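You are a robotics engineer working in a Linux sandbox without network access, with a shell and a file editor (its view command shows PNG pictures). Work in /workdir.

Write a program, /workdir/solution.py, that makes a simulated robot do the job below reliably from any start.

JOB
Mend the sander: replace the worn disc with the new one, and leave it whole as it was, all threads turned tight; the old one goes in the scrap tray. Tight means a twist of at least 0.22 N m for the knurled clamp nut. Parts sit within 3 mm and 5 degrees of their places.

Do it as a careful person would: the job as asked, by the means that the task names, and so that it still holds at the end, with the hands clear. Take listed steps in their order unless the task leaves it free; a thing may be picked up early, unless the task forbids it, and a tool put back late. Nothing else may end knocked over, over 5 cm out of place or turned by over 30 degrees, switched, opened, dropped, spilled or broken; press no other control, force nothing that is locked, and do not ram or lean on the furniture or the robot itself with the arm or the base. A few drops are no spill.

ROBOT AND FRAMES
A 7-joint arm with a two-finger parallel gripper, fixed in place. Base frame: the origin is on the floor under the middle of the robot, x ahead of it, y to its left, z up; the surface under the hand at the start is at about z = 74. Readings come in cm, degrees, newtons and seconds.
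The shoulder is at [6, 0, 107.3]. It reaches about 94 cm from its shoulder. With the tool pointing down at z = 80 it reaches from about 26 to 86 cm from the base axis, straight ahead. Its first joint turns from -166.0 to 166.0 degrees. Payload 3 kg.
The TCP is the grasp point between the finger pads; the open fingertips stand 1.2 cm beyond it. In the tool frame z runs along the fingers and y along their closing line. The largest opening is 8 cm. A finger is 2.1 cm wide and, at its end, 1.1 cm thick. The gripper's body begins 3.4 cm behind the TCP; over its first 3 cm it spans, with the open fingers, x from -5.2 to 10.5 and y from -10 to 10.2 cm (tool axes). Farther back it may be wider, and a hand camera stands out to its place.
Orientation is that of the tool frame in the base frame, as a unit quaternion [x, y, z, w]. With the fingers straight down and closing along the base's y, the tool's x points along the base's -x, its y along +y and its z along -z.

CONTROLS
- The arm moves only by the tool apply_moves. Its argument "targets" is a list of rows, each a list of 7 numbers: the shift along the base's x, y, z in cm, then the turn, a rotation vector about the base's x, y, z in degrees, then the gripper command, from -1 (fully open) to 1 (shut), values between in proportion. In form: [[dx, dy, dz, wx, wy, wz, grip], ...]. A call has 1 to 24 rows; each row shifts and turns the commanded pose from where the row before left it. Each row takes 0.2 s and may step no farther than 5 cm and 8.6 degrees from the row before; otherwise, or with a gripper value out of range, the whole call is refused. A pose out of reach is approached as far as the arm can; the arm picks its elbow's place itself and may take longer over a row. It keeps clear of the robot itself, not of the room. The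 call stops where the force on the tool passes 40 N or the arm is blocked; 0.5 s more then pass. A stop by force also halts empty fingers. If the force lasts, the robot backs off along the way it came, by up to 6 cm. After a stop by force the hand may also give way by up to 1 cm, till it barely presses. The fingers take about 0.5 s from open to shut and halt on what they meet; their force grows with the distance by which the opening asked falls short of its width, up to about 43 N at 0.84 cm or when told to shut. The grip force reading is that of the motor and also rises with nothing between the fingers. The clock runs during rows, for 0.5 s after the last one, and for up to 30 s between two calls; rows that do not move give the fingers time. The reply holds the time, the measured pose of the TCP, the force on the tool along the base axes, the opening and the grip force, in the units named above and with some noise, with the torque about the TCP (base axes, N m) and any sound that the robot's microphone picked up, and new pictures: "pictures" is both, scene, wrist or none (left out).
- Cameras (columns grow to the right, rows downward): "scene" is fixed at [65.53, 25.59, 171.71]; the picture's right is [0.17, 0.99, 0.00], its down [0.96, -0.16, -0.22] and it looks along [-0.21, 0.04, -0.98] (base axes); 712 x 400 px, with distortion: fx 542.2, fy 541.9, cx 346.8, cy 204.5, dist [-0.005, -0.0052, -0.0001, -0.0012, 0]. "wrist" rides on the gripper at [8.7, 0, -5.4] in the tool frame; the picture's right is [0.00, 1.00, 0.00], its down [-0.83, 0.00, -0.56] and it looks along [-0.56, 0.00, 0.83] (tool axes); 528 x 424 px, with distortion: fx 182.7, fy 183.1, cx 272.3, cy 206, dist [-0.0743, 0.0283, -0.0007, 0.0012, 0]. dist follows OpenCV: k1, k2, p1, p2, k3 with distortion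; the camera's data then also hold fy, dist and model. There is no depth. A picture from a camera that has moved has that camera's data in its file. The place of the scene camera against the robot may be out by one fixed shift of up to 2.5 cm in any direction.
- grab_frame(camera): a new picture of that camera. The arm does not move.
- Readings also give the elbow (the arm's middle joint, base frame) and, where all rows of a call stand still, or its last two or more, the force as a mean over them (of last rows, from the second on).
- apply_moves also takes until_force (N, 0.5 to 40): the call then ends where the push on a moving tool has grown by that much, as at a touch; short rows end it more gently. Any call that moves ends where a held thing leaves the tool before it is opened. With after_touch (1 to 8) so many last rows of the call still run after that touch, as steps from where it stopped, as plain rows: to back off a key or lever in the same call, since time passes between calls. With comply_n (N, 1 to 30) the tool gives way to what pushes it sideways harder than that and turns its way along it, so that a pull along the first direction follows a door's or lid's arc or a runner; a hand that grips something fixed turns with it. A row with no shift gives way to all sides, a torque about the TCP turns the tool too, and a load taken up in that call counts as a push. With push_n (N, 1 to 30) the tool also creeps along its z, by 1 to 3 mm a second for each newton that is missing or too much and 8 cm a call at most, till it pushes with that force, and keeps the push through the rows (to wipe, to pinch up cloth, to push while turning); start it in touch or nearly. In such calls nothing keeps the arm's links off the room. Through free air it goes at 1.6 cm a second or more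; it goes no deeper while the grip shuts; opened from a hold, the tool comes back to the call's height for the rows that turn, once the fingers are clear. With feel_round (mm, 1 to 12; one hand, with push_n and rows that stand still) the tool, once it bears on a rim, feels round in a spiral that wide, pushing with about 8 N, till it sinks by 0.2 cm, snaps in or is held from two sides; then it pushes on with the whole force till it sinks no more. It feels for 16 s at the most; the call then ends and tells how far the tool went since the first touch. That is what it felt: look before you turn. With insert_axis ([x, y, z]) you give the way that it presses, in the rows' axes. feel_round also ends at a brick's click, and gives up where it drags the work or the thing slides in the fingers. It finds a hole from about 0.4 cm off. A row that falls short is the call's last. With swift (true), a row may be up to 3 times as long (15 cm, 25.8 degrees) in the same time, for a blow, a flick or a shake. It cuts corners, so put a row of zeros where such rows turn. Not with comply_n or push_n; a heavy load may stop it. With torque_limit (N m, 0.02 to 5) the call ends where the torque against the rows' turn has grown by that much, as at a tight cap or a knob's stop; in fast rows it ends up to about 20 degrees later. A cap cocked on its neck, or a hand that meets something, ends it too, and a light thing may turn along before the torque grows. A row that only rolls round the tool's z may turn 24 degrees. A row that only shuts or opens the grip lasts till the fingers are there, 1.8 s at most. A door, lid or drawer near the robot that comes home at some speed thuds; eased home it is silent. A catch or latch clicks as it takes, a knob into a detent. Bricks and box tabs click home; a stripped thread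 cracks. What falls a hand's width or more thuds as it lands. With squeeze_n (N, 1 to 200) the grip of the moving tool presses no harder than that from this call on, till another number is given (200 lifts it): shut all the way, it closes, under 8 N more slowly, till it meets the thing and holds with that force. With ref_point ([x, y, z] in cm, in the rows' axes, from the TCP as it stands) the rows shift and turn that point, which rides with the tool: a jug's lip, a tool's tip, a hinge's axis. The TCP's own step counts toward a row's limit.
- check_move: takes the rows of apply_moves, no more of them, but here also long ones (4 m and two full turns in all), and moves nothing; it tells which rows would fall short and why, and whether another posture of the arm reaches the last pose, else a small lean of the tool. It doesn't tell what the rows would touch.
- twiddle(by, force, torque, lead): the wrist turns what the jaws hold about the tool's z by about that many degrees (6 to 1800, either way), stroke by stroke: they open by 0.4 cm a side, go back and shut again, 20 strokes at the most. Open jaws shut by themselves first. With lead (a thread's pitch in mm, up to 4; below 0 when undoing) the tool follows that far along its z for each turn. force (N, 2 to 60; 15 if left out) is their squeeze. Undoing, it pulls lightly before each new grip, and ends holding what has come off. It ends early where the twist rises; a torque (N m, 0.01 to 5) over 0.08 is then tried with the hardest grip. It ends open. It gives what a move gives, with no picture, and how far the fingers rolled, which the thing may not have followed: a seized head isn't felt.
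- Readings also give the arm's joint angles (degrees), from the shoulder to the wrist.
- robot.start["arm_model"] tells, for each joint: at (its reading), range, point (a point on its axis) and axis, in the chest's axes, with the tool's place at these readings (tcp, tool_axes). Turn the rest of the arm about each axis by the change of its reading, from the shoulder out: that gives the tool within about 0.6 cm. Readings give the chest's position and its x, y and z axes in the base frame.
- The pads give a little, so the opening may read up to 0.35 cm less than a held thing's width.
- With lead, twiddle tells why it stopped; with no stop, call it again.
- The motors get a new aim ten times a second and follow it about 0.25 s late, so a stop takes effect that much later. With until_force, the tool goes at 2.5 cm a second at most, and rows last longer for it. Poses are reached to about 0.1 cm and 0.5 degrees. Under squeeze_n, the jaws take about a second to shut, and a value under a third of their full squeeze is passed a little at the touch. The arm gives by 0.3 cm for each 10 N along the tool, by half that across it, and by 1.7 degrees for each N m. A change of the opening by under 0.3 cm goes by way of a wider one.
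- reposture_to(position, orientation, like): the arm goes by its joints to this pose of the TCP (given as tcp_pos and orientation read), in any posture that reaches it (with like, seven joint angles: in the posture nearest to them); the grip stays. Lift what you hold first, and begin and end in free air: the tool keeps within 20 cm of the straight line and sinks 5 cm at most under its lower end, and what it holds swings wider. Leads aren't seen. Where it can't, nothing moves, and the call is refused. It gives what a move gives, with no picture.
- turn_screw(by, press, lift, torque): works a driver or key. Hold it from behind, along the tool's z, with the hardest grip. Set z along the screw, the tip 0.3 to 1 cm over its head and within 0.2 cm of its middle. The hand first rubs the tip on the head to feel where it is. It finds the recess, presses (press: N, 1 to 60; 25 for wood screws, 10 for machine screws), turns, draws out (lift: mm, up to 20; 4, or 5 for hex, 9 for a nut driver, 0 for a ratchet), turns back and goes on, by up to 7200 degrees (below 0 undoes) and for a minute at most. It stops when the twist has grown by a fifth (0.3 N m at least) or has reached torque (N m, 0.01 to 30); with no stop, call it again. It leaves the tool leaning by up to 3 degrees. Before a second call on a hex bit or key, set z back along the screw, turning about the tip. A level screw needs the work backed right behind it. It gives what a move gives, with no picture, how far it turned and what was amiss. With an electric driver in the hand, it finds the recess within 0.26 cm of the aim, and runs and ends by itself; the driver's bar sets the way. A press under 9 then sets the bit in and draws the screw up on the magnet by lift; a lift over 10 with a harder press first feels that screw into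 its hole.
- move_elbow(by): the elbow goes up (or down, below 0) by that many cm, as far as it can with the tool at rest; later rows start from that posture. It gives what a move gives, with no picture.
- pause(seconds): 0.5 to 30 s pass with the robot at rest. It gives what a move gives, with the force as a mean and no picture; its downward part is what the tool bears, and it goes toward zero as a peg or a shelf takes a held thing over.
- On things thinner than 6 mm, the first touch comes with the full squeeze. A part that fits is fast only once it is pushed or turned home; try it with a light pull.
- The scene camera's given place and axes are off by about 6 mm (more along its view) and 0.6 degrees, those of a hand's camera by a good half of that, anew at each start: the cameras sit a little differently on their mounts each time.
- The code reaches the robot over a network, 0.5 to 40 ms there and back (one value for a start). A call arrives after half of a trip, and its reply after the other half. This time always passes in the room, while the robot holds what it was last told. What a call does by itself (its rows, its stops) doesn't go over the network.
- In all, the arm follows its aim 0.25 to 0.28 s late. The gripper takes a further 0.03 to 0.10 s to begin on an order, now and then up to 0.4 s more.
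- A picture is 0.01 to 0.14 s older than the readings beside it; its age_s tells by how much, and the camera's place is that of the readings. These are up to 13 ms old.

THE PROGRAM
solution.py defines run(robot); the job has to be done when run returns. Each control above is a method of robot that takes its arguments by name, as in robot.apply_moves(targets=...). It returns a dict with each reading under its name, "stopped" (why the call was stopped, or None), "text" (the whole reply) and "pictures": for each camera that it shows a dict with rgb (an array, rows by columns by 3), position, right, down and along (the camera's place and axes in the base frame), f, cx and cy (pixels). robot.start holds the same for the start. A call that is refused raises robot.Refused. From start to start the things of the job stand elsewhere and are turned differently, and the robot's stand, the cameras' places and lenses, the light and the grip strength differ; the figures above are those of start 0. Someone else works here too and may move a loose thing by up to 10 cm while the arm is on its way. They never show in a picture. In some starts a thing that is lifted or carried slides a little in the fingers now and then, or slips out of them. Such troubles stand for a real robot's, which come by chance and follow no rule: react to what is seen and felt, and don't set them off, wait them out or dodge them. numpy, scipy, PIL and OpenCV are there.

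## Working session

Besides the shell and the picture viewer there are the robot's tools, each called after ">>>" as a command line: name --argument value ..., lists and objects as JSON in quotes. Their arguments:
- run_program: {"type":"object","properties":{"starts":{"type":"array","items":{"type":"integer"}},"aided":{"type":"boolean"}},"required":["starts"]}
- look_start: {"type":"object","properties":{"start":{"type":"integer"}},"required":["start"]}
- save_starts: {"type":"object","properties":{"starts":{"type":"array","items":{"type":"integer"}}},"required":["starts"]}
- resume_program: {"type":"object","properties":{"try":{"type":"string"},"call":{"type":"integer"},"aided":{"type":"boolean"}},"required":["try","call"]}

Start 0 reads:
clock: 0.0
tcp_pos: [30.68, 35.64, 115.65]
orientation: [0.0, 1.0, 0.0, 0.0]
force: [0.3, 0.5, -0.1]
ft_torque: [0.03, -0.02, 0.02]
grip_width: 7.97
grasp_force: 0.0
joint angles: [55.0, -22.7, 0.3, 129.6, 0.1, 73.1, 55.2]
elbow: [3.41, -3.97, 139.6]
chest position: [-0.0, -0.0, 107.3]
chest axes: [[1.0, 0.0, 0.0], [0.0, 1.0, 0.0], [0.0, 0.0, 1.0]]
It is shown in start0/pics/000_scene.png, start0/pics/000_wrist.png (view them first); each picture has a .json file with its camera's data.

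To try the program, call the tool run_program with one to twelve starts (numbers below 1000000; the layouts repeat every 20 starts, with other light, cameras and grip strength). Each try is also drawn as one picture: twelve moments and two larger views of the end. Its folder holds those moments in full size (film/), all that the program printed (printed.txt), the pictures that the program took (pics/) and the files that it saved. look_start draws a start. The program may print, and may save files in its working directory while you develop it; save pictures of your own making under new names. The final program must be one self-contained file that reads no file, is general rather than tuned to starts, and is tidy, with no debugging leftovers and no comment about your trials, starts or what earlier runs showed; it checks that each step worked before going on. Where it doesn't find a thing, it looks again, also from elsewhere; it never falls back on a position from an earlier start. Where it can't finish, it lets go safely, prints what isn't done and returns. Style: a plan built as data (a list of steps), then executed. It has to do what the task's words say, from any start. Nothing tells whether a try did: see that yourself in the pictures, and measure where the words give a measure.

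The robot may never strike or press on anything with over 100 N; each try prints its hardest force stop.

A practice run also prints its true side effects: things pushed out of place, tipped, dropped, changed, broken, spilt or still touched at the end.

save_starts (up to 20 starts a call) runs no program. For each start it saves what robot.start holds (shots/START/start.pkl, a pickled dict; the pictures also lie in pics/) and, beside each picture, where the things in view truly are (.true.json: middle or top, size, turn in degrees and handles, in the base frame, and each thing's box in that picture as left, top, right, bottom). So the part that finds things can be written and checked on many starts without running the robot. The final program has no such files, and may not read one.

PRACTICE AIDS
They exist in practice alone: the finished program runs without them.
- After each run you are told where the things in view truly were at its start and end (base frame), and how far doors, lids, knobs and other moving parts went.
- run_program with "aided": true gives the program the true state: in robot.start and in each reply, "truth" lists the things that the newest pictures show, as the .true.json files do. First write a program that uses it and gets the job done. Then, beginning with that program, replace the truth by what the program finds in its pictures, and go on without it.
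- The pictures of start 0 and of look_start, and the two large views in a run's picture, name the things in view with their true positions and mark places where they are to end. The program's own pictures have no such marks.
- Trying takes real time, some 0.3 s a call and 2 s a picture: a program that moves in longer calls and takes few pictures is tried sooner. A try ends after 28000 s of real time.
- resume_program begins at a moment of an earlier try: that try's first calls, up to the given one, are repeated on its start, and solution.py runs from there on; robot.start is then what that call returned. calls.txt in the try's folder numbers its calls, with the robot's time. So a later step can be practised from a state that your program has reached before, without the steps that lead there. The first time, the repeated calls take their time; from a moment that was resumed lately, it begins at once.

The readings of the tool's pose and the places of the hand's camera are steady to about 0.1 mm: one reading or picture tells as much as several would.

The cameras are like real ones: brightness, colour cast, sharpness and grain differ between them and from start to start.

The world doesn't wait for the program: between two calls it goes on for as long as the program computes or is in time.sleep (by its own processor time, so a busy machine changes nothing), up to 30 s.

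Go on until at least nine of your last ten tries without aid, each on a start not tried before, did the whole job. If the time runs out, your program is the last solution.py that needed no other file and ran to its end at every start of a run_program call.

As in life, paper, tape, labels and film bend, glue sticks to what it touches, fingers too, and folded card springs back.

```bash
cd /workdir; ls -laR . | head -50; cat start0/pics/*.json; nproc; free -g; python3 -c "import cv2, scipy, numpy; print(cv2.__version__, scipy.__version__, numpy.__version__)"
```

```text
.:
total 16
drwxr-xr-x  4 agent agent 4096 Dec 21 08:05 .
drwxr-xr-x 22 root  root  4096 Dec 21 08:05 ..
drwxr-xr-x  2 agent agent 4096 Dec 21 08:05 pics
drwxr-xr-x  3 agent agent 4096 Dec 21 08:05 start0

./pics:
total 8
drwxr-xr-x 2 agent agent 4096 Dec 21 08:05 .
drwxr-xr-x 4 agent agent 4096 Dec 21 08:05 ..

./start0:
total 12
drwxr-xr-x 3 agent agent 4096 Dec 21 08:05 .
drwxr-xr-x 4 agent agent 4096 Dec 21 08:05 ..
drwxr-xr-x 2 agent agent 4096 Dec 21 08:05 pics

./start0/pics:
total 592
drwxr-xr-x 2 agent agent   4096 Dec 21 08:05 .
drwxr-xr-x 3 agent agent   4096 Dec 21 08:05 ..
-rw-r--r-- 1 agent agent    274 Jan  1  1970 000_scene.json
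-rw-r--r-- 1 agent agent 347391 Jan  1  1970 000_scene.png
-rw-r--r-- 1 agent agent    272 Jan  1  1970 000_wrist.json
-rw-r--r-- 1 agent agent 238193 Jan  1  1970 000_wrist.png
{"position": [65.53, 25.59, 171.71], "right": [0.1676, 0.9858, 0.0], "down": [0.9622, -0.1636, -0.2177], "along": [-0.2147, 0.0365, -0.976], "f": 542.2, "cx": 346.8, "cy": 204.5, "fy": 541.9, "dist": [-0.005, -0.0052, -0.0001, -0.0012, 0], "model": "radial", "age_s": 0.057}{"position": [22.07, 35.63, 121.11], "right": [-0.0006, 1.0, -0.0007], "down": [0.8273, 0.001, 0.5617], "along": [0.5617, -0.0002, -0.8273], "f": 182.7, "cx": 272.3, "cy": 206.0, "fy": 183.1, "dist": [-0.0743, 0.0283, -0.0007, 0.0012, 0], "model": "radial", "age_s": 0.02}2
               total        used        free      shared  buff/cache   available
Mem:               3           0           3           0           0           3
Swap:              0           0           0
4.12.0 1.16.1 2.3.5
```

View /workdir/start0/pics/000_scene.png

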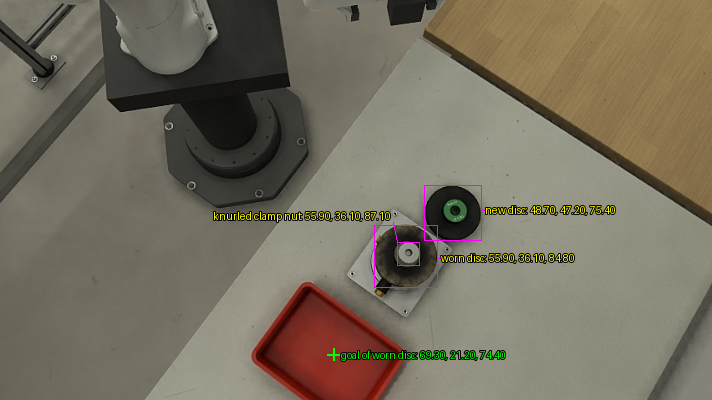

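View /workdir/start0/pics/000_wrist.png

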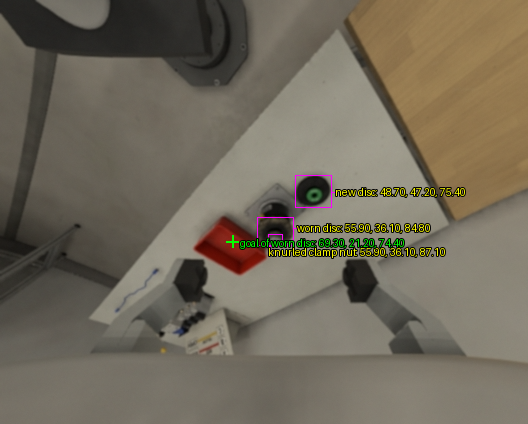

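>>> save_starts --starts '[0,1,2,3,4,5,6,7,8,9,10,11,12,13,14,15,16,17,18,19]'

```text
shots/0: start.pkl, pics/000_scene.true.json, pics/000_wrist.true.json
shots/1: start.pkl, pics/000_scene.true.json, pics/000_wrist.true.json
shots/2: start.pkl, pics/000_scene.true.json, pics/000_wrist.true.json
shots/3: start.pkl, pics/000_scene.true.json, pics/000_wrist.true.json
shots/4: start.pkl, pics/000_scene.true.json, pics/000_wrist.true.json
shots/5: start.pkl, pics/000_scene.true.json, pics/000_wrist.true.json
shots/6: start.pkl, pics/000_scene.true.json, pics/000_wrist.true.json
shots/7: start.pkl, pics/000_scene.true.json, pics/000_wrist.true.json
shots/8: start.pkl, pics/000_scene.true.json, pics/000_wrist.true.json
shots/9: start.pkl, pics/000_scene.true.json, pics/000_wrist.true.json
shots/10: start.pkl, pics/000_scene.true.json, pics/000_wrist.true.json
shots/11: start.pkl, pics/000_scene.true.json, pics/000_wrist.true.json
shots/12: start.pkl, pics/000_scene.true.json, pics/000_wrist.true.json
shots/13: start.pkl, pics/000_scene.true.json, pics/000_wrist.true.json
shots/14: start.pkl, pics/000_scene.true.json, pics/000_wrist.true.json
shots/15: start.pkl, pics/000_scene.true.json, pics/000_wrist.true.json
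shots/16: start.pkl, pics/000_scene.true.json, pics/000_wrist.true.json
shots/17: start.pkl, pics/000_scene.true.json, pics/000_wrist.true.json
shots/18: start.pkl, pics/000_scene.true.json, pics/000_wrist.true.json
shots/19: start.pkl, pics/000_scene.true.json, pics/000_wrist.true.json
```

```bash
cd /workdir; ls -R shots/0; cat shots/0/pics/*.true.json; echo; python3 -c "
import pickle
d=pickle.load(open('shots/0/start.pkl','rb'))
for k,v in d.items():
    if k=='pictures':
        for c,p in v.items(): print(c,{a:(b if a!='rgb' else b.shape) for a,b in p.items()})
    else: print(k,v)
"
python3 - <<'E'
import pickle, json, numpy as np
from PIL import Image
ims=[];ws=[]
for i in range(20):
    d=pickle.load(open(f'/workdir/shots/{i}/start.pkl','rb'))
    ims.append(d['pictures']['scene']['rgb']); ws.append(d['pictures']['wrist']['rgb'])
    print(i,d['tcp_pos'],d['orientation'],d['pictures']['scene']['position'],d['pictures']['scene']['rgb'].shape,d['pictures']['scene']['f'],d['pictures']['wrist']['rgb'].shape,d['pictures']['wrist']['f'])
E
```

```text
shots/0:
pics
start.pkl

shots/0/pics:
000_scene.json
000_scene.png
000_scene.true.json
000_wrist.json
000_wrist.png
000_wrist.true.json
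{"time_s": 0.0, "things": [{"name": "new disc", "centre": [48.7, 47.2, 75.4], "size": [10.0, 10.0, 2.8], "yaw": -78.0, "tilt": 0, "foot_top_z": [74.0, 76.8], "box": [424, 185, 481, 240]}, {"name": "knurled clamp nut", "centre": [55.9, 36.1, 87.1], "size": [3.4, 3.4, 1.8], "yaw": -45.0, "tilt": 0, "foot_top_z": [86.2, 88.0], "box": [397, 242, 419, 265]}, {"name": "worn disc", "centre": [55.9, 36.1, 84.8], "size": [10.0, 10.0, 2.8], "yaw": -45.0, "tilt": 0, "foot_top_z": [83.4, 86.2], "box": [374, 225, 437, 287]}, {"name": "scrap tray", "top": [69.3, 21.2, 74.4], "size": [13.8, 18.8], "yaw": -45.0}]}{"time_s": 0.0, "things": [{"name": "new disc", "centre": [48.7, 47.2, 75.4], "size": [10.0, 10.0, 2.8], "yaw": -78.0, "tilt": 0, "foot_top_z": [74.0, 76.8], "box": [295, 175, 331, 207]}, {"name": "knurled clamp nut", "centre": [55.9, 36.1, 87.1], "size": [3.4, 3.4, 1.8], "yaw": -45.0, "tilt": 0, "foot_top_z": [86.2, 88.0], "box": [268, 234, 282, 246]}, {"name": "worn disc", "centre": [55.9, 36.1, 84.8], "size": [10.0, 10.0, 2.8], "yaw": -45.0, "tilt": 0, "foot_top_z": [83.4, 86.2], "box": [257, 217, 293, 245]}, {"name": "scrap tray", "top": [69.3, 21.2, 74.4], "size": [13.8, 18.8], "yaw": -45.0}]}
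stopped None
text clock: 0.0
tcp_pos: [30.68, 35.64, 115.65]
orientation: [0.0, 1.0, 0.0, 0.0]
force: [0.3, 0.5, -0.1]
ft_torque: [0.03, -0.02, 0.02]
grip_width: 7.97
grasp_force: 0.0
joint angles: [55.0, -22.7, 0.3, 129.6, 0.1, 73.1, 55.2]
elbow: [3.41, -3.97, 139.6]
chest position: [-0.0, -0.0, 107.3]
chest axes: [[1.0, 0.0, 0.0], [0.0, 1.0, 0.0], [0.0, 0.0, 1.0]]
clock 0.0
tcp_pos [30.68, 35.64, 115.65]
orientation [0.0, 1.0, 0.0, 0.0]
force [0.3, 0.5, -0.1]
ft_torque [0.03, -0.02, 0.02]
grip_width 7.97
grasp_force 0.0
joint angles [55.0, -22.7, 0.3, 129.6, 0.1, 73.1, 55.2]
elbow [3.41, -3.97, 139.6]
chest position [-0.0, -0.0, 107.3]
chest axes [[1.0, 0.0, 0.0], [0.0, 1.0, 0.0], [0.0, 0.0, 1.0]]
scene {'position': array([ 65.53,  25.59, 171.71]), 'right': array([0.1676, 0.9858, 0.    ]), 'down': array([ 0.9622, -0.1636, -0.2177]), 'along': array([-0.2147,  0.0365, -0.976 ]), 'f': 542.2, 'cx': 346.8, 'cy': 204.5, 'fy': 541.9, 'dist': array([-0.005 , -0.0052, -0.0001, -0.0012,  0.    ]), 'model': 'radial', 'age_s': 0.057, 'rgb': (400, 712, 3)}
wrist {'position': array([ 22.07,  35.63, 121.11]), 'right': array([-6.e-04,  1.e+00, -7.e-04]), 'down': array([0.8273, 0.001 , 0.5617]), 'along': array([ 5.617e-01, -2.000e-04, -8.273e-01]), 'f': 182.7, 'cx': 272.3, 'cy': 206.0, 'fy': 183.1, 'dist': array([-0.0743,  0.0283, -0.0007,  0.0012,  0.    ]), 'model': 'radial', 'age_s': 0.02, 'rgb': (424, 528, 3)}
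arm_model {'at': [54.98, -22.66, 0.28, 129.58, 0.11, 73.09, 55.2], 'range': [[-164.0, 164.0], [-99.0, 99.0], [-164.0, 164.0], [6.0, 174.0], [-164.0, 164.0], [-33.0, 179.0], [-209.0, 119.0]], 'point': [[6.0, 0.0, 0.0], [6.0, 0.0, 0.0], [-0.99, -9.97, 29.16], [3.35, -3.71, 32.34], [25.67, 28.43, 29.06], [25.67, 28.43, 29.06], [30.69, 35.66, 18.36]], 'axis': [[0.0, 0.0, 1.0], [-0.8189, 0.5739, 0.0], [-0.2211, -0.3156, 0.9228], [-0.8215, 0.5702, -0.0019], [0.546, 0.7856, -0.2909], [-0.8212, 0.5707, 0.0], [0.0, -0.0001, -1.0]], 'slides': [False, False, False, False, False, False, False], 'tcp': [30.69, 35.66, 8.36], 'tool_axes': [[-1.0, 0.0, 0.0], [0.0, 1.0, -0.0001], [0.0, -0.0001, -1.0]]}
0 [30.68, 35.64, 115.65] [0.0, 1.0, 0.0, 0.0] [ 65.53  25.59 171.71] (400, 712, 3) 542.2 (424, 528, 3) 182.7
1 [5.64, 48.12, 106.21] [0.0, 1.0, 0.0, 0.0] [ 39.13  43.89 178.85] (400, 712, 3) 542.2 (424, 528, 3) 182.7
2 [28.91, 47.93, 114.62] [0.0, 1.0, 0.0, 0.0] [ 59.98  11.85 166.13] (400, 712, 3) 512.3 (424, 528, 3) 182.7
3 [38.54, -4.41, 107.41] [0.0, 1.0, 0.0, 0.0] [ 63.45  19.32 169.98] (400, 712, 3) 526.2 (424, 528, 3) 182.7
4 [10.5, 35.93, 112.45] [-0.001, 1.0, 0.0, 0.0] [ 20.45   5.69 166.7 ] (400, 712, 3) 542.2 (424, 528, 3) 182.7
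5 [34.18, 34.44, 110.93] [0.0, 1.0, 0.0, 0.0] [ 45.21  40.74 175.54] (400, 712, 3) 472.3 (424, 528, 3) 182.7
6 [47.73, 18.59, 115.11] [0.0, 1.0, 0.0, 0.0] [ 73.93  36.1  169.27] (400, 712, 3) 542.2 (424, 528, 3) 182.7
7 [33.05, 45.2, 111.14] [0.0, 1.0, 0.0, 0.0] [ 50.33  21.01 208.91] (400, 712, 3) 542.2 (424, 528, 3) 182.7
8 [37.21, -6.55, 114.58] [0.0, 1.0, 0.0, 0.0] [ 55.35  23.65 170.2 ] (400, 712, 3) 495.2 (424, 528, 3) 182.7
9 [14.5, 48.89, 115.98] [0.0, 1.0, 0.0, 0.0] [ 31.28  34.71 172.59] (400, 712, 3) 534.1 (424, 528, 3) 182.7
10 [9.15, 36.44, 105.66] [0.0, 1.0, 0.0, 0.0] [ 31.89  51.06 174.28] (400, 712, 3) 492.9 (424, 528, 3) 182.7
11 [44.12, 33.54, 106.78] [0.0, 1.0, 0.0, 0.0] [ 65.97  30.74 171.49] (400, 712, 3) 542.2 (424, 528, 3) 182.7
12 [31.95, 37.11, 112.63] [0.0, 1.0, 0.0, 0.0] [ 34.11  -6.43 167.06] (400, 712, 3) 542.2 (424, 528, 3) 182.7
13 [39.14, 9.29, 111.16] [0.0, 1.0, 0.0, 0.0] [ 57.14  20.31 169.49] (400, 712, 3) 531.0 (424, 528, 3) 182.7
14 [35.09, 42.12, 108.91] [0.0, 1.0, 0.0, 0.0] [ 53.3   13.94 169.46] (400, 712, 3) 542.2 (424, 528, 3) 182.7
15 [44.38, -6.48, 111.97] [0.001, 1.0, 0.0, 0.0] [ 44.95 -44.03 200.63] (400, 712, 3) 542.2 (424, 528, 3) 182.7
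16 [51.08, -13.05, 109.53] [0.0, 1.0, 0.0, 0.0] [ 62.94  19.12 178.74] (400, 712, 3) 542.2 (424, 528, 3) 182.7
17 [40.17, 8.5, 110.03] [0.0, 1.0, 0.0, 0.0] [ 15.99  45.81 165.55] (400, 712, 3) 512.6 (424, 528, 3) 182.7
18 [17.04, 35.81, 108.86] [0.0, 1.0, 0.0, 0.0] [ 18.86  24.76 169.74] (400, 712, 3) 542.2 (424, 528, 3) 182.7
19 [33.2, 35.38, 107.91] [0.0, 1.0, 0.0, 0.0] [ 54.42  29.02 169.08] (400, 712, 3) 542.2 (424, 528, 3) 182.7
```

```bash
cd /workdir; mkdir -p dev; python3 - <<'E'
import pickle, json, numpy as np
from PIL import Image
ims=[];ws=[]
for i in range(20):
    d=pickle.load(open(f'/workdir/shots/{i}/start.pkl','rb'))
    ims.append(d['pictures']['scene']['rgb']); ws.append(d['pictures']['wrist']['rgb'])
    t=json.load(open(f'shots/{i}/pics/000_scene.true.json'))
    print(i)
    for th in t['things']: print('   ',th)
for k in range(4):
    g=np.vstack([np.hstack(ims[k*6+j*2:k*6+j*2+2]) for j in range(3) if k*6+j*2<20])
    Image.fromarray(g).save(f'dev/sc{k}.png')
E
```

```text
0
    {'name': 'new disc', 'centre': [48.7, 47.2, 75.4], 'size': [10.0, 10.0, 2.8], 'yaw': -78.0, 'tilt': 0, 'foot_top_z': [74.0, 76.8], 'box': [424, 185, 481, 240]}
    {'name': 'knurled clamp nut', 'centre': [55.9, 36.1, 87.1], 'size': [3.4, 3.4, 1.8], 'yaw': -45.0, 'tilt': 0, 'foot_top_z': [86.2, 88.0], 'box': [397, 242, 419, 265]}
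    {'name': 'worn disc', 'centre': [55.9, 36.1, 84.8], 'size': [10.0, 10.0, 2.8], 'yaw': -45.0, 'tilt': 0, 'foot_top_z': [83.4, 86.2], 'box': [374, 225, 437, 287]}
    {'name': 'scrap tray', 'top': [69.3, 21.2, 74.4], 'size': [13.8, 18.8], 'yaw': -45.0}
1
    {'name': 'new disc', 'centre': [52.7, 65.9, 75.4], 'size': [10.0, 10.0, 2.8], 'yaw': 55.0, 'tilt': 0, 'foot_top_z': [74.0, 76.8], 'box': [195, 217, 249, 270]}
    {'name': 'knurled clamp nut', 'centre': [52.3, 46.7, 87.1], 'size': [3.4, 3.4, 1.8], 'yaw': -45.0, 'tilt': 0, 'foot_top_z': [86.2, 88.0], 'box': [308, 200, 328, 221]}
    {'name': 'worn disc', 'centre': [52.3, 46.7, 84.8], 'size': [10.0, 10.0, 2.8], 'yaw': -45.0, 'tilt': 0, 'foot_top_z': [83.4, 86.2], 'box': [290, 185, 348, 243]}
    {'name': 'scrap tray', 'top': [65.8, 31.8, 74.4], 'size': [13.8, 18.8], 'yaw': -45.0}
2
    {'name': 'new disc', 'centre': [34.0, 50.3, 75.4], 'size': [10.0, 10.0, 2.8], 'yaw': -169.0, 'tilt': 0, 'foot_top_z': [74.0, 76.8], 'box': [357, 121, 409, 169]}
    {'name': 'knurled clamp nut', 'centre': [48.8, 43.1, 87.1], 'size': [3.4, 3.4, 1.8], 'yaw': -45.0, 'tilt': 0, 'foot_top_z': [86.2, 88.0], 'box': [416, 184, 438, 205]}
    {'name': 'worn disc', 'centre': [48.8, 43.1, 84.8], 'size': [10.0, 10.0, 2.8], 'yaw': -45.0, 'tilt': 0, 'foot_top_z': [83.4, 86.2], 'box': [394, 174, 454, 231]}
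    {'name': 'scrap tray', 'top': [62.2, 28.3, 74.4], 'size': [13.8, 18.8], 'yaw': -45.0}
3
    {'name': 'new disc', 'centre': [38.6, 40.3, 75.4], 'size': [10.0, 10.0, 2.8], 'yaw': 37.0, 'tilt': 0, 'foot_top_z': [74.0, 76.8], 'box': [415, 184, 469, 237]}
    {'name': 'knurled clamp nut', 'centre': [48.8, 29.0, 87.1], 'size': [3.4, 3.4, 1.8], 'yaw': -45.0, 'tilt': 0, 'foot_top_z': [86.2, 88.0], 'box': [384, 245, 405, 266]}
    {'name': 'worn disc', 'centre': [48.8, 29.0, 84.8], 'size': [10.0, 10.0, 2.8], 'yaw': -45.0, 'tilt': 0, 'foot_top_z': [83.4, 86.2], 'box': [362, 230, 424, 290]}
    {'name': 'scrap tray', 'top': [62.2, 14.1, 74.4], 'size': [13.8, 18.8], 'yaw': -45.0}
    {'name': 'scrap tray', 'centre': [62.2, 14.1, 77.0], 'size': [15.0, 20.0, 6.0], 'yaw': -45.0, 'tilt': 0, 'foot_top_z': [74.0, 80.0], 'box': [234, 279, 385, 411]}
4
    {'name': 'new disc', 'centre': [18.9, 46.7, 75.4], 'size': [10.0, 10.0, 2.8], 'yaw': -130.0, 'tilt': 0, 'foot_top_z': [74.0, 76.8], 'box': [246, 167, 301, 218]}
    {'name': 'knurled clamp nut', 'centre': [38.2, 39.6, 87.1], 'size': [3.4, 3.4, 1.8], 'yaw': -45.0, 'tilt': 0, 'foot_top_z': [86.2, 88.0], 'box': [379, 155, 399, 176]}
    {'name': 'worn disc', 'centre': [38.2, 39.6, 84.8], 'size': [10.0, 10.0, 2.8], 'yaw': -45.0, 'tilt': 0, 'foot_top_z': [83.4, 86.2], 'box': [358, 147, 418, 203]}
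    {'name': 'scrap tray', 'top': [51.6, 24.8, 74.4], 'size': [13.8, 18.8], 'yaw': -45.0}
5
    {'name': 'new disc', 'centre': [41.2, 59.4, 75.4], 'size': [10.0, 10.0, 2.8], 'yaw': -133.0, 'tilt': 0, 'foot_top_z': [74.0, 76.8], 'box': [350, 299, 399, 348]}
    {'name': 'knurled clamp nut', 'centre': [52.3, 39.6, 87.1], 'size': [3.4, 3.4, 1.8], 'yaw': -45.0, 'tilt': 0, 'foot_top_z': [86.2, 88.0], 'box': [297, 224, 316, 242]}
    {'name': 'worn disc', 'centre': [52.3, 39.6, 84.8], 'size': [10.0, 10.0, 2.8], 'yaw': -45.0, 'tilt': 0, 'foot_top_z': [83.4, 86.2], 'box': [282, 207, 334, 260]}
    {'name': 'scrap tray', 'top': [65.8, 24.7, 74.4], 'size': [13.8, 18.8], 'yaw': -45.0}
6
    {'name': 'new disc', 'centre': [47.7, 48.0, 75.4], 'size': [10.0, 10.0, 2.8], 'yaw': -28.0, 'tilt': 0, 'foot_top_z': [74.0, 76.8], 'box': [414, 228, 472, 285]}
    {'name': 'knurled clamp nut', 'centre': [55.9, 36.1, 87.1], 'size': [3.4, 3.4, 1.8], 'yaw': -45.0, 'tilt': 0, 'foot_top_z': [86.2, 88.0], 'box': [358, 257, 381, 280]}
    {'name': 'worn disc', 'centre': [55.9, 36.1, 84.8], 'size': [10.0, 10.0, 2.8], 'yaw': -45.0, 'tilt': 0, 'foot_top_z': [83.4, 86.2], 'box': [337, 242, 401, 306]}
    {'name': 'scrap tray', 'top': [69.3, 21.2, 74.4], 'size': [13.8, 18.8], 'yaw': -45.0}
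    {'name': 'scrap tray', 'centre': [69.3, 21.2, 77.0], 'size': [15.0, 20.0, 6.0], 'yaw': -45.0, 'tilt': 0, 'foot_top_z': [74.0, 80.0], 'box': [186, 260, 329, 411]}
7
    {'name': 'new disc', 'centre': [41.6, 59.4, 75.4], 'size': [10.0, 10.0, 2.8], 'yaw': -2.0, 'tilt': 0, 'foot_top_z': [74.0, 76.8], 'box': [367, 111, 406, 150]}
    {'name': 'knurled clamp nut', 'centre': [48.8, 43.1, 87.1], 'size': [3.4, 3.4, 1.8], 'yaw': -45.0, 'tilt': 0, 'foot_top_z': [86.2, 88.0], 'box': [378, 183, 393, 198]}
    {'name': 'worn disc', 'centre': [48.8, 43.1, 84.8], 'size': [10.0, 10.0, 2.8], 'yaw': -45.0, 'tilt': 0, 'foot_top_z': [83.4, 86.2], 'box': [363, 172, 405, 215]}
    {'name': 'scrap tray', 'top': [62.2, 28.3, 74.4], 'size': [13.8, 18.8], 'yaw': -45.0}
8
    {'name': 'new disc', 'centre': [34.3, 37.5, 75.4], 'size': [10.0, 10.0, 2.8], 'yaw': 35.0, 'tilt': 0, 'foot_top_z': [74.0, 76.8], 'box': [412, 199, 464, 250]}
    {'name': 'knurled clamp nut', 'centre': [48.8, 29.0, 87.1], 'size': [3.4, 3.4, 1.8], 'yaw': -45.0, 'tilt': 0, 'foot_top_z': [86.2, 88.0], 'box': [377, 276, 398, 297]}
    {'name': 'worn disc', 'centre': [48.8, 29.0, 84.8], 'size': [10.0, 10.0, 2.8], 'yaw': -45.0, 'tilt': 0, 'foot_top_z': [83.4, 86.2], 'box': [357, 258, 415, 317]}
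    {'name': 'scrap tray', 'top': [62.2, 14.1, 74.4], 'size': [13.8, 18.8], 'yaw': -45.0}
9
    {'name': 'new disc', 'centre': [38.8, 53.9, 75.4], 'size': [10.0, 10.0, 2.8], 'yaw': 169.0, 'tilt': 0, 'foot_top_z': [74.0, 76.8], 'box': [195, 245, 252, 301]}
    {'name': 'knurled clamp nut', 'centre': [45.3, 39.6, 87.1], 'size': [3.4, 3.4, 1.8], 'yaw': -45.0, 'tilt': 0, 'foot_top_z': [86.2, 88.0], 'box': [271, 195, 292, 217]}
    {'name': 'worn disc', 'centre': [45.3, 39.6, 84.8], 'size': [10.0, 10.0, 2.8], 'yaw': -45.0, 'tilt': 0, 'foot_top_z': [83.4, 86.2], 'box': [253, 179, 315, 240]}
    {'name': 'scrap tray', 'top': [58.7, 24.7, 74.4], 'size': [13.8, 18.8], 'yaw': -45.0}
10
    {'name': 'new disc', 'centre': [35.7, 60.5, 75.4], 'size': [10.0, 10.0, 2.8], 'yaw': 157.0, 'tilt': 0, 'foot_top_z': [74.0, 76.8], 'box': [275, 296, 327, 350]}
    {'name': 'knurled clamp nut', 'centre': [45.3, 46.7, 87.1], 'size': [3.4, 3.4, 1.8], 'yaw': -45.0, 'tilt': 0, 'foot_top_z': [86.2, 88.0], 'box': [272, 220, 292, 240]}
    {'name': 'worn disc', 'centre': [45.3, 46.7, 84.8], 'size': [10.0, 10.0, 2.8], 'yaw': -45.0, 'tilt': 0, 'foot_top_z': [83.4, 86.2], 'box': [257, 204, 313, 260]}
    {'name': 'scrap tray', 'top': [58.7, 31.8, 74.4], 'size': [13.8, 18.8], 'yaw': -45.0}
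11
    {'name': 'new disc', 'centre': [35.7, 51.8, 75.4], 'size': [10.0, 10.0, 2.8], 'yaw': -40.0, 'tilt': 0, 'foot_top_z': [74.0, 76.8], 'box': [435, 219, 491, 273]}
    {'name': 'knurled clamp nut', 'centre': [45.3, 32.5, 87.1], 'size': [3.4, 3.4, 1.8], 'yaw': -45.0, 'tilt': 0, 'foot_top_z': [86.2, 88.0], 'box': [345, 258, 367, 280]}
    {'name': 'worn disc', 'centre': [45.3, 32.5, 84.8], 'size': [10.0, 10.0, 2.8], 'yaw': -45.0, 'tilt': 0, 'foot_top_z': [83.4, 86.2], 'box': [324, 245, 386, 306]}
    {'name': 'scrap tray', 'top': [58.7, 17.7, 74.4], 'size': [13.8, 18.8], 'yaw': -45.0}
    {'name': 'scrap tray', 'centre': [58.7, 17.7, 77.0], 'size': [15.0, 20.0, 6.0], 'yaw': -45.0, 'tilt': 0, 'foot_top_z': [74.0, 80.0], 'box': [182, 277, 330, 411]}
12
    {'name': 'new disc', 'centre': [22.7, 42.0, 75.4], 'size': [10.0, 10.0, 2.8], 'yaw': -105.0, 'tilt': 0, 'foot_top_z': [74.0, 76.8], 'box': [270, 128, 323, 177]}
    {'name': 'knurled clamp nut', 'centre': [45.2, 32.5, 87.1], 'size': [3.4, 3.4, 1.8], 'yaw': -45.0, 'tilt': 0, 'foot_top_z': [86.2, 88.0], 'box': [414, 161, 435, 182]}
    {'name': 'worn disc', 'centre': [45.2, 32.5, 84.8], 'size': [10.0, 10.0, 2.8], 'yaw': -45.0, 'tilt': 0, 'foot_top_z': [83.4, 86.2], 'box': [392, 153, 452, 209]}
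    {'name': 'scrap tray', 'top': [58.7, 17.7, 74.4], 'size': [13.8, 18.8], 'yaw': -45.0}
13
    {'name': 'new disc', 'centre': [34.8, 51.1, 75.4], 'size': [10.0, 10.0, 2.8], 'yaw': -89.0, 'tilt': 0, 'foot_top_z': [74.0, 76.8], 'box': [384, 114, 437, 166]}
    {'name': 'knurled clamp nut', 'centre': [48.8, 43.1, 87.1], 'size': [3.4, 3.4, 1.8], 'yaw': -45.0, 'tilt': 0, 'foot_top_z': [86.2, 88.0], 'box': [426, 194, 449, 216]}
    {'name': 'worn disc', 'centre': [48.8, 43.1, 84.8], 'size': [10.0, 10.0, 2.8], 'yaw': -45.0, 'tilt': 0, 'foot_top_z': [83.4, 86.2], 'box': [404, 180, 465, 241]}
    {'name': 'scrap tray', 'top': [62.2, 28.3, 74.4], 'size': [13.8, 18.8], 'yaw': -45.0}
14
    {'name': 'new disc', 'centre': [32.2, 50.6, 75.4], 'size': [10.0, 10.0, 2.8], 'yaw': 83.0, 'tilt': 0, 'foot_top_z': [74.0, 76.8], 'box': [369, 96, 423, 147]}
    {'name': 'knurled clamp nut', 'centre': [45.3, 39.6, 87.1], 'size': [3.4, 3.4, 1.8], 'yaw': -45.0, 'tilt': 0, 'foot_top_z': [86.2, 88.0], 'box': [409, 176, 430, 199]}
    {'name': 'worn disc', 'centre': [45.3, 39.6, 84.8], 'size': [10.0, 10.0, 2.8], 'yaw': -45.0, 'tilt': 0, 'foot_top_z': [83.4, 86.2], 'box': [386, 164, 448, 224]}
    {'name': 'scrap tray', 'top': [58.7, 24.7, 74.4], 'size': [13.8, 18.8], 'yaw': -45.0}
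    {'name': 'scrap tray', 'centre': [58.7, 24.7, 77.0], 'size': [15.0, 20.0, 6.0], 'yaw': -45.0, 'tilt': 0, 'foot_top_z': [74.0, 80.0], 'box': [351, 269, 486, 374]}
15
    {'name': 'new disc', 'centre': [37.5, -4.9, 75.4], 'size': [10.0, 10.0, 2.8], 'yaw': 76.0, 'tilt': 0, 'foot_top_z': [74.0, 76.8], 'box': [332, 174, 373, 215]}
    {'name': 'knurled clamp nut', 'centre': [50.0, -9.0, 87.1], 'size': [3.4, 3.4, 1.8], 'yaw': -90.0, 'tilt': 0, 'foot_top_z': [86.2, 88.0], 'box': [397, 199, 413, 215]}
    {'name': 'worn disc', 'centre': [50.0, -9.0, 84.8], 'size': [10.0, 10.0, 2.8], 'yaw': -90.0, 'tilt': 0, 'foot_top_z': [83.4, 86.2], 'box': [380, 189, 425, 233]}
    {'name': 'scrap tray', 'top': [49.0, -29.0, 74.4], 'size': [13.8, 18.8], 'yaw': -90.0}
    {'name': 'scrap tray', 'centre': [49.0, -29.0, 77.0], 'size': [15.0, 20.0, 6.0], 'yaw': -90.0, 'tilt': 0, 'foot_top_z': [74.0, 80.0], 'box': [325, 255, 429, 346]}
16
    {'name': 'new disc', 'centre': [53.8, 51.0, 75.4], 'size': [10.0, 10.0, 2.8], 'yaw': -175.0, 'tilt': 0, 'foot_top_z': [74.0, 76.8], 'box': [429, 146, 480, 196]}
    {'name': 'knurled clamp nut', 'centre': [52.3, 32.5, 87.1], 'size': [3.4, 3.4, 1.8], 'yaw': -45.0, 'tilt': 0, 'foot_top_z': [86.2, 88.0], 'box': [366, 191, 386, 211]}
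    {'name': 'worn disc', 'centre': [52.3, 32.5, 84.8], 'size': [10.0, 10.0, 2.8], 'yaw': -45.0, 'tilt': 0, 'foot_top_z': [83.4, 86.2], 'box': [347, 177, 404, 233]}
    {'name': 'scrap tray', 'top': [65.8, 17.7, 74.4], 'size': [13.8, 18.8], 'yaw': -45.0}
17
    {'name': 'new disc', 'centre': [21.3, 37.5, 75.4], 'size': [10.0, 10.0, 2.8], 'yaw': 99.0, 'tilt': 0, 'foot_top_z': [74.0, 76.8], 'box': [302, 275, 360, 335]}
    {'name': 'knurled clamp nut', 'centre': [38.2, 32.5, 87.1], 'size': [3.4, 3.4, 1.8], 'yaw': -45.0, 'tilt': 0, 'foot_top_z': [86.2, 88.0], 'box': [229, 213, 252, 235]}
    {'name': 'worn disc', 'centre': [38.2, 32.5, 84.8], 'size': [10.0, 10.0, 2.8], 'yaw': -45.0, 'tilt': 0, 'foot_top_z': [83.4, 86.2], 'box': [213, 199, 276, 260]}
    {'name': 'scrap tray', 'top': [51.6, 17.7, 74.4], 'size': [13.8, 18.8], 'yaw': -45.0}
    {'name': 'scrap tray', 'centre': [51.6, 17.7, 77.0], 'size': [15.0, 20.0, 6.0], 'yaw': -45.0, 'tilt': 0, 'foot_top_z': [74.0, 80.0], 'box': [150, 82, 284, 198]}
18
    {'name': 'new disc', 'centre': [48.1, 60.1, 75.4], 'size': [10.0, 10.0, 2.8], 'yaw': 55.0, 'tilt': 0, 'foot_top_z': [74.0, 76.8], 'box': [196, 205, 251, 255]}
    {'name': 'knurled clamp nut', 'centre': [55.9, 43.1, 87.1], 'size': [3.4, 3.4, 1.8], 'yaw': -45.0, 'tilt': 0, 'foot_top_z': [86.2, 88.0], 'box': [310, 183, 330, 203]}
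    {'name': 'worn disc', 'centre': [55.9, 43.1, 84.8], 'size': [10.0, 10.0, 2.8], 'yaw': -45.0, 'tilt': 0, 'foot_top_z': [83.4, 86.2], 'box': [292, 175, 349, 229]}
    {'name': 'scrap tray', 'top': [69.3, 28.3, 74.4], 'size': [13.8, 18.8], 'yaw': -45.0}
19
    {'name': 'new disc', 'centre': [32.9, 49.0, 75.4], 'size': [10.0, 10.0, 2.8], 'yaw': -51.0, 'tilt': 0, 'foot_top_z': [74.0, 76.8], 'box': [411, 97, 469, 154]}
    {'name': 'knurled clamp nut', 'centre': [48.8, 43.1, 87.1], 'size': [3.4, 3.4, 1.8], 'yaw': -45.0, 'tilt': 0, 'foot_top_z': [86.2, 88.0], 'box': [420, 200, 444, 224]}
    {'name': 'worn disc', 'centre': [48.8, 43.1, 84.8], 'size': [10.0, 10.0, 2.8], 'yaw': -45.0, 'tilt': 0, 'foot_top_z': [83.4, 86.2], 'box': [396, 182, 461, 246]}
    {'name': 'scrap tray', 'top': [62.2, 28.3, 74.4], 'size': [13.8, 18.8], 'yaw': -45.0}
    {'name': 'scrap tray', 'centre': [62.2, 28.3, 77.0], 'size': [15.0, 20.0, 6.0], 'yaw': -45.0, 'tilt': 0, 'foot_top_z': [74.0, 80.0], 'box': [269, 238, 424, 388]}
```

View /workdir/dev/sc0.png

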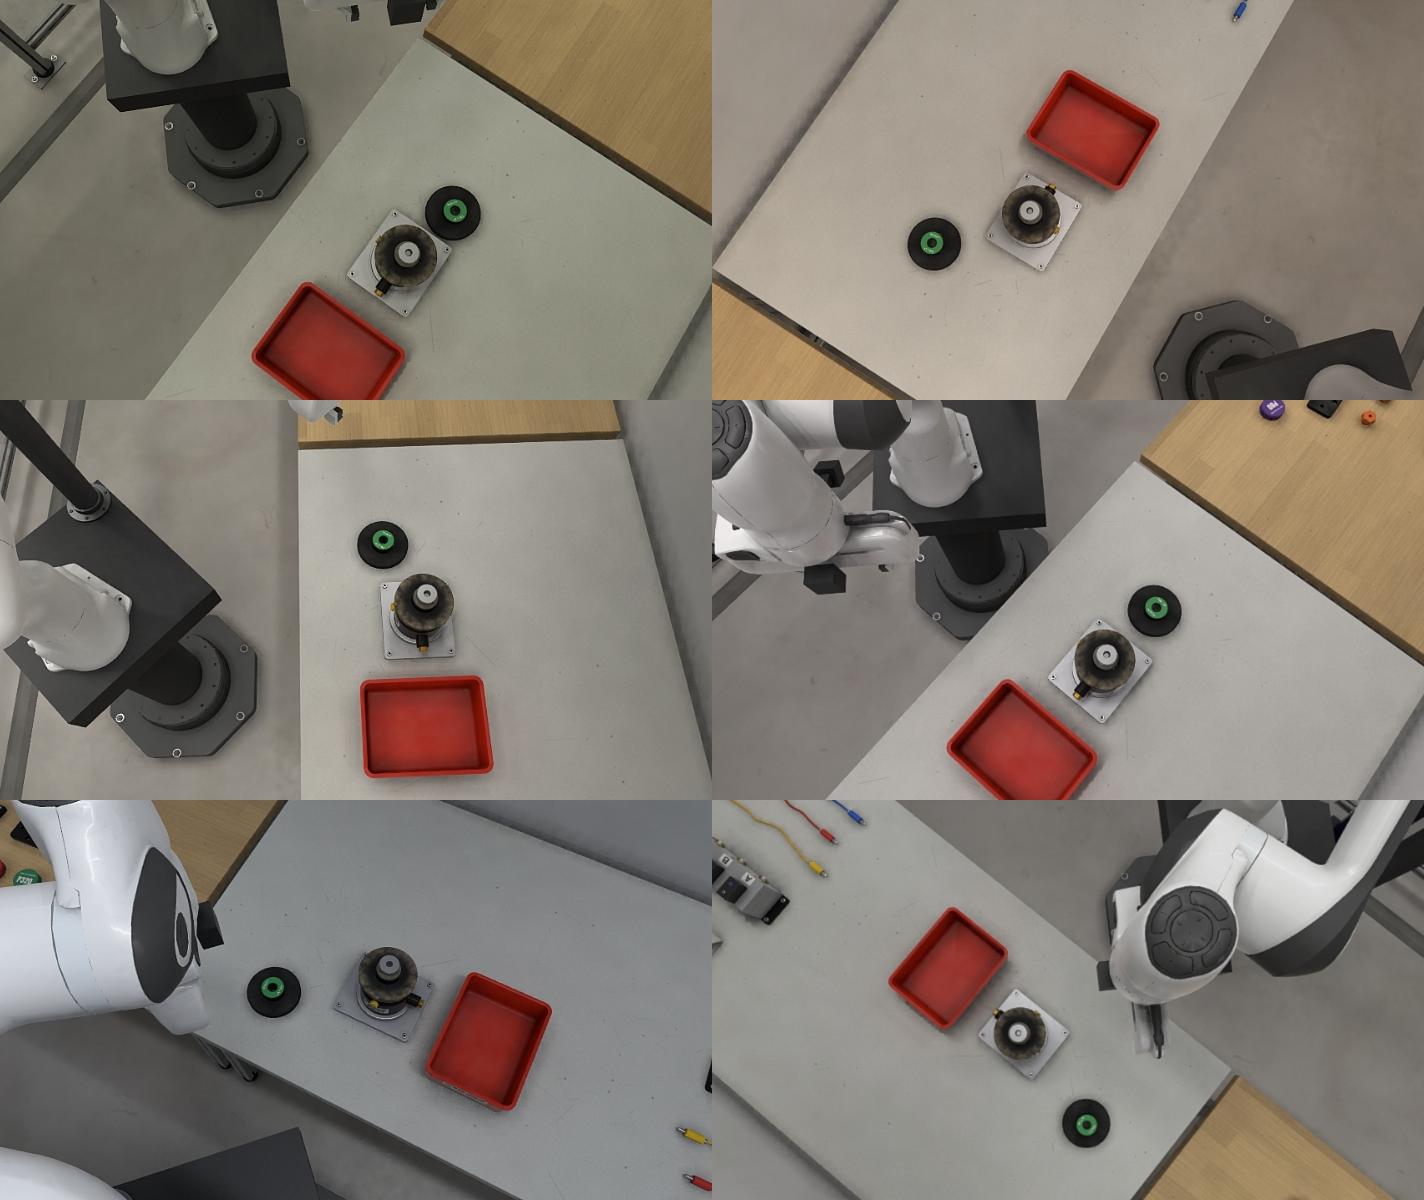

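View /workdir/dev/sc1.png

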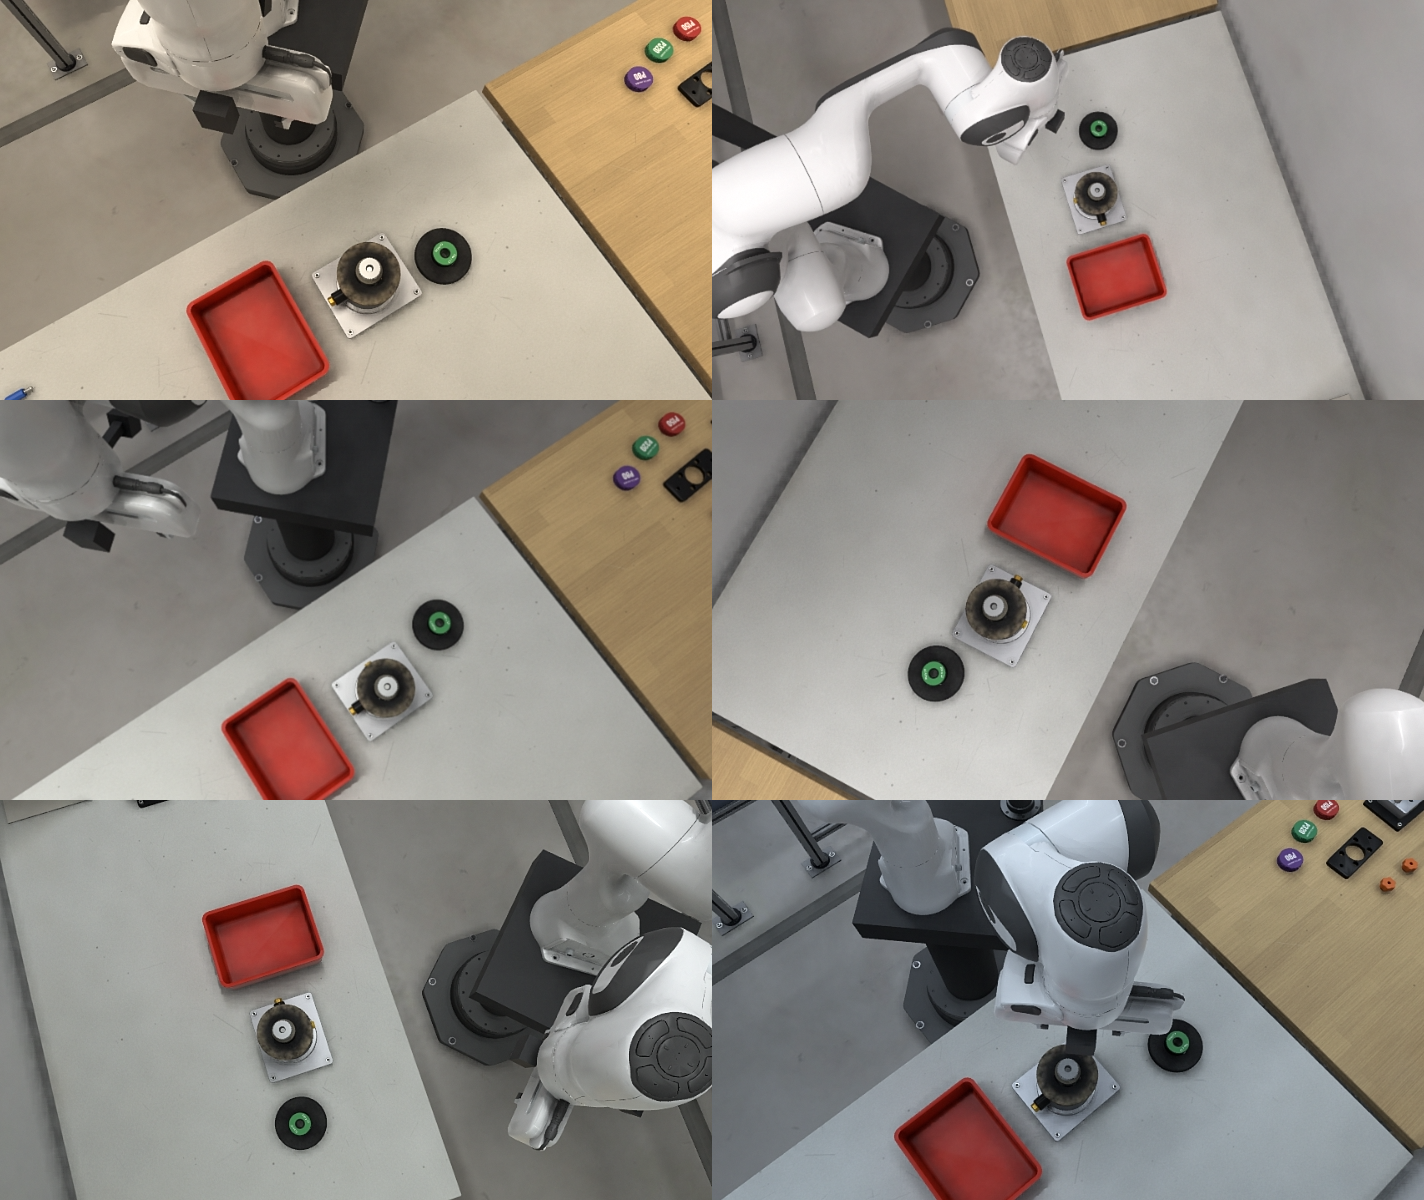

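View /workdir/dev/sc2.png

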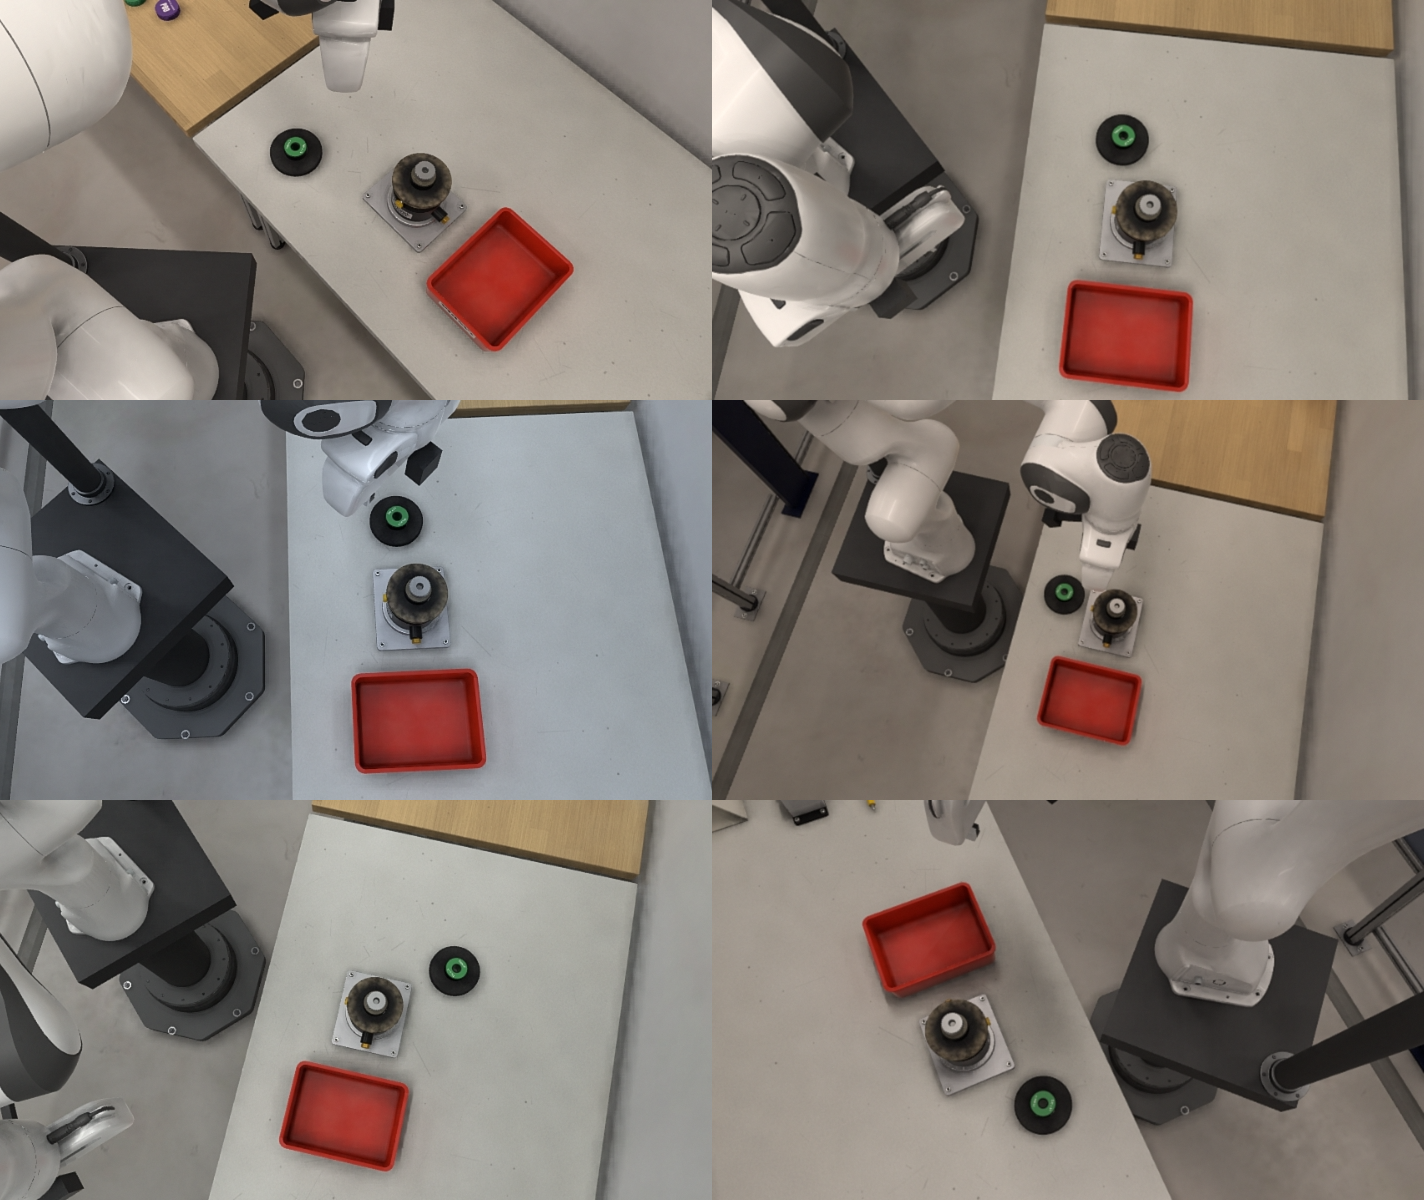

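```bash
cd /workdir; cat > dev/lib.py <<'E'
import numpy as np, cv2, pickle
from scipy.spatial.transform import Rotation as Rot
def down(yaw, tilt=0):
    return Rot.from_euler('z',yaw,degrees=True)*Rot.from_euler('y',tilt,degrees=True)*Rot.from_quat([0,1,0,0])
class A:
    def __init__(s,robot):
        s.r=robot; s.last=robot.start; s.grip=-1 if robot.start['grip_width']>7 else 1
        s.sync()
    def sync(s):
        s.p=np.array(s.last['tcp_pos'],float); s.R=Rot.from_quat(s.last['orientation'])
    def show(s,tag=''):
        l=s.last
        print(tag,'t',l['clock'],'p',l['tcp_pos'],'q',l['orientation'],'F',l['force'],'T',l['ft_torque'],'w',l['grip_width'],'g',l['grasp_force'],'j',l['joint angles'],'stop',l['stopped'])
    def go(s,p=None,R=None,grip=None,step=4.0,rstep=8,tail=0,**kw):
        p=s.p if p is None else np.array(p,float); R=s.R if R is None else R
        if grip is not None: s.grip=grip
        d=p-s.p; w=(R*s.R.inv()).as_rotvec(degrees=True)
        n=max(1,int(np.ceil(max(np.linalg.norm(d)/step,np.linalg.norm(w)/rstep))))
        rows=[[*map(float,d/n),*map(float,w/n),s.grip]]*n+[[0,0,0,0,0,0,s.grip]]*tail
        while rows:
            k=dict(kw)
            if len(rows)>24: k.pop('pictures',None)
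            s.last=s.r.apply_moves(targets=rows[:24],**k); rows=rows[24:]
            if s.last['stopped']: s.sync(); return s.last
        s.p=p; s.R=R
        return s.last
def truth(l,name):
    t=l['truth']
    return t
E
cat > dev/mk.sh <<'E'
#!/bin/bash
cat /workdir/dev/lib.py $1 > /workdir/solution.py
E
chmod +x dev/mk.sh
cat > dev/e1.py <<'E'
def run(robot):
    a=A(robot)
    print(robot.start['truth'])
    n=np.array([55.9,36.1,87.1]); d=np.array([48.7,47.2,75.4])
    for yaw,off,z,tilt in [(45,-4,100,0),(45,0,92,0),(0,0,92,0),(-45,0,92,0),(90,0,92,0),(45,-6,92,0),(45,-3,92,-25)]:
        u=np.array([np.cos(np.radians(yaw)),np.sin(np.radians(yaw)),0])
        p=n+off*u; p[2]=z
        a.go(p,down(yaw,tilt),pictures='wrist',tail=2); a.show()
    a.go([d[0],d[1],100],down(45))
    a.go([d[0],d[1],92],down(45),pictures='both',tail=2);a.show()
    print(a.last['text'])
    print(a.last['truth'])
E
dev/mk.sh dev/e1.py
```

```text
(no output)
```

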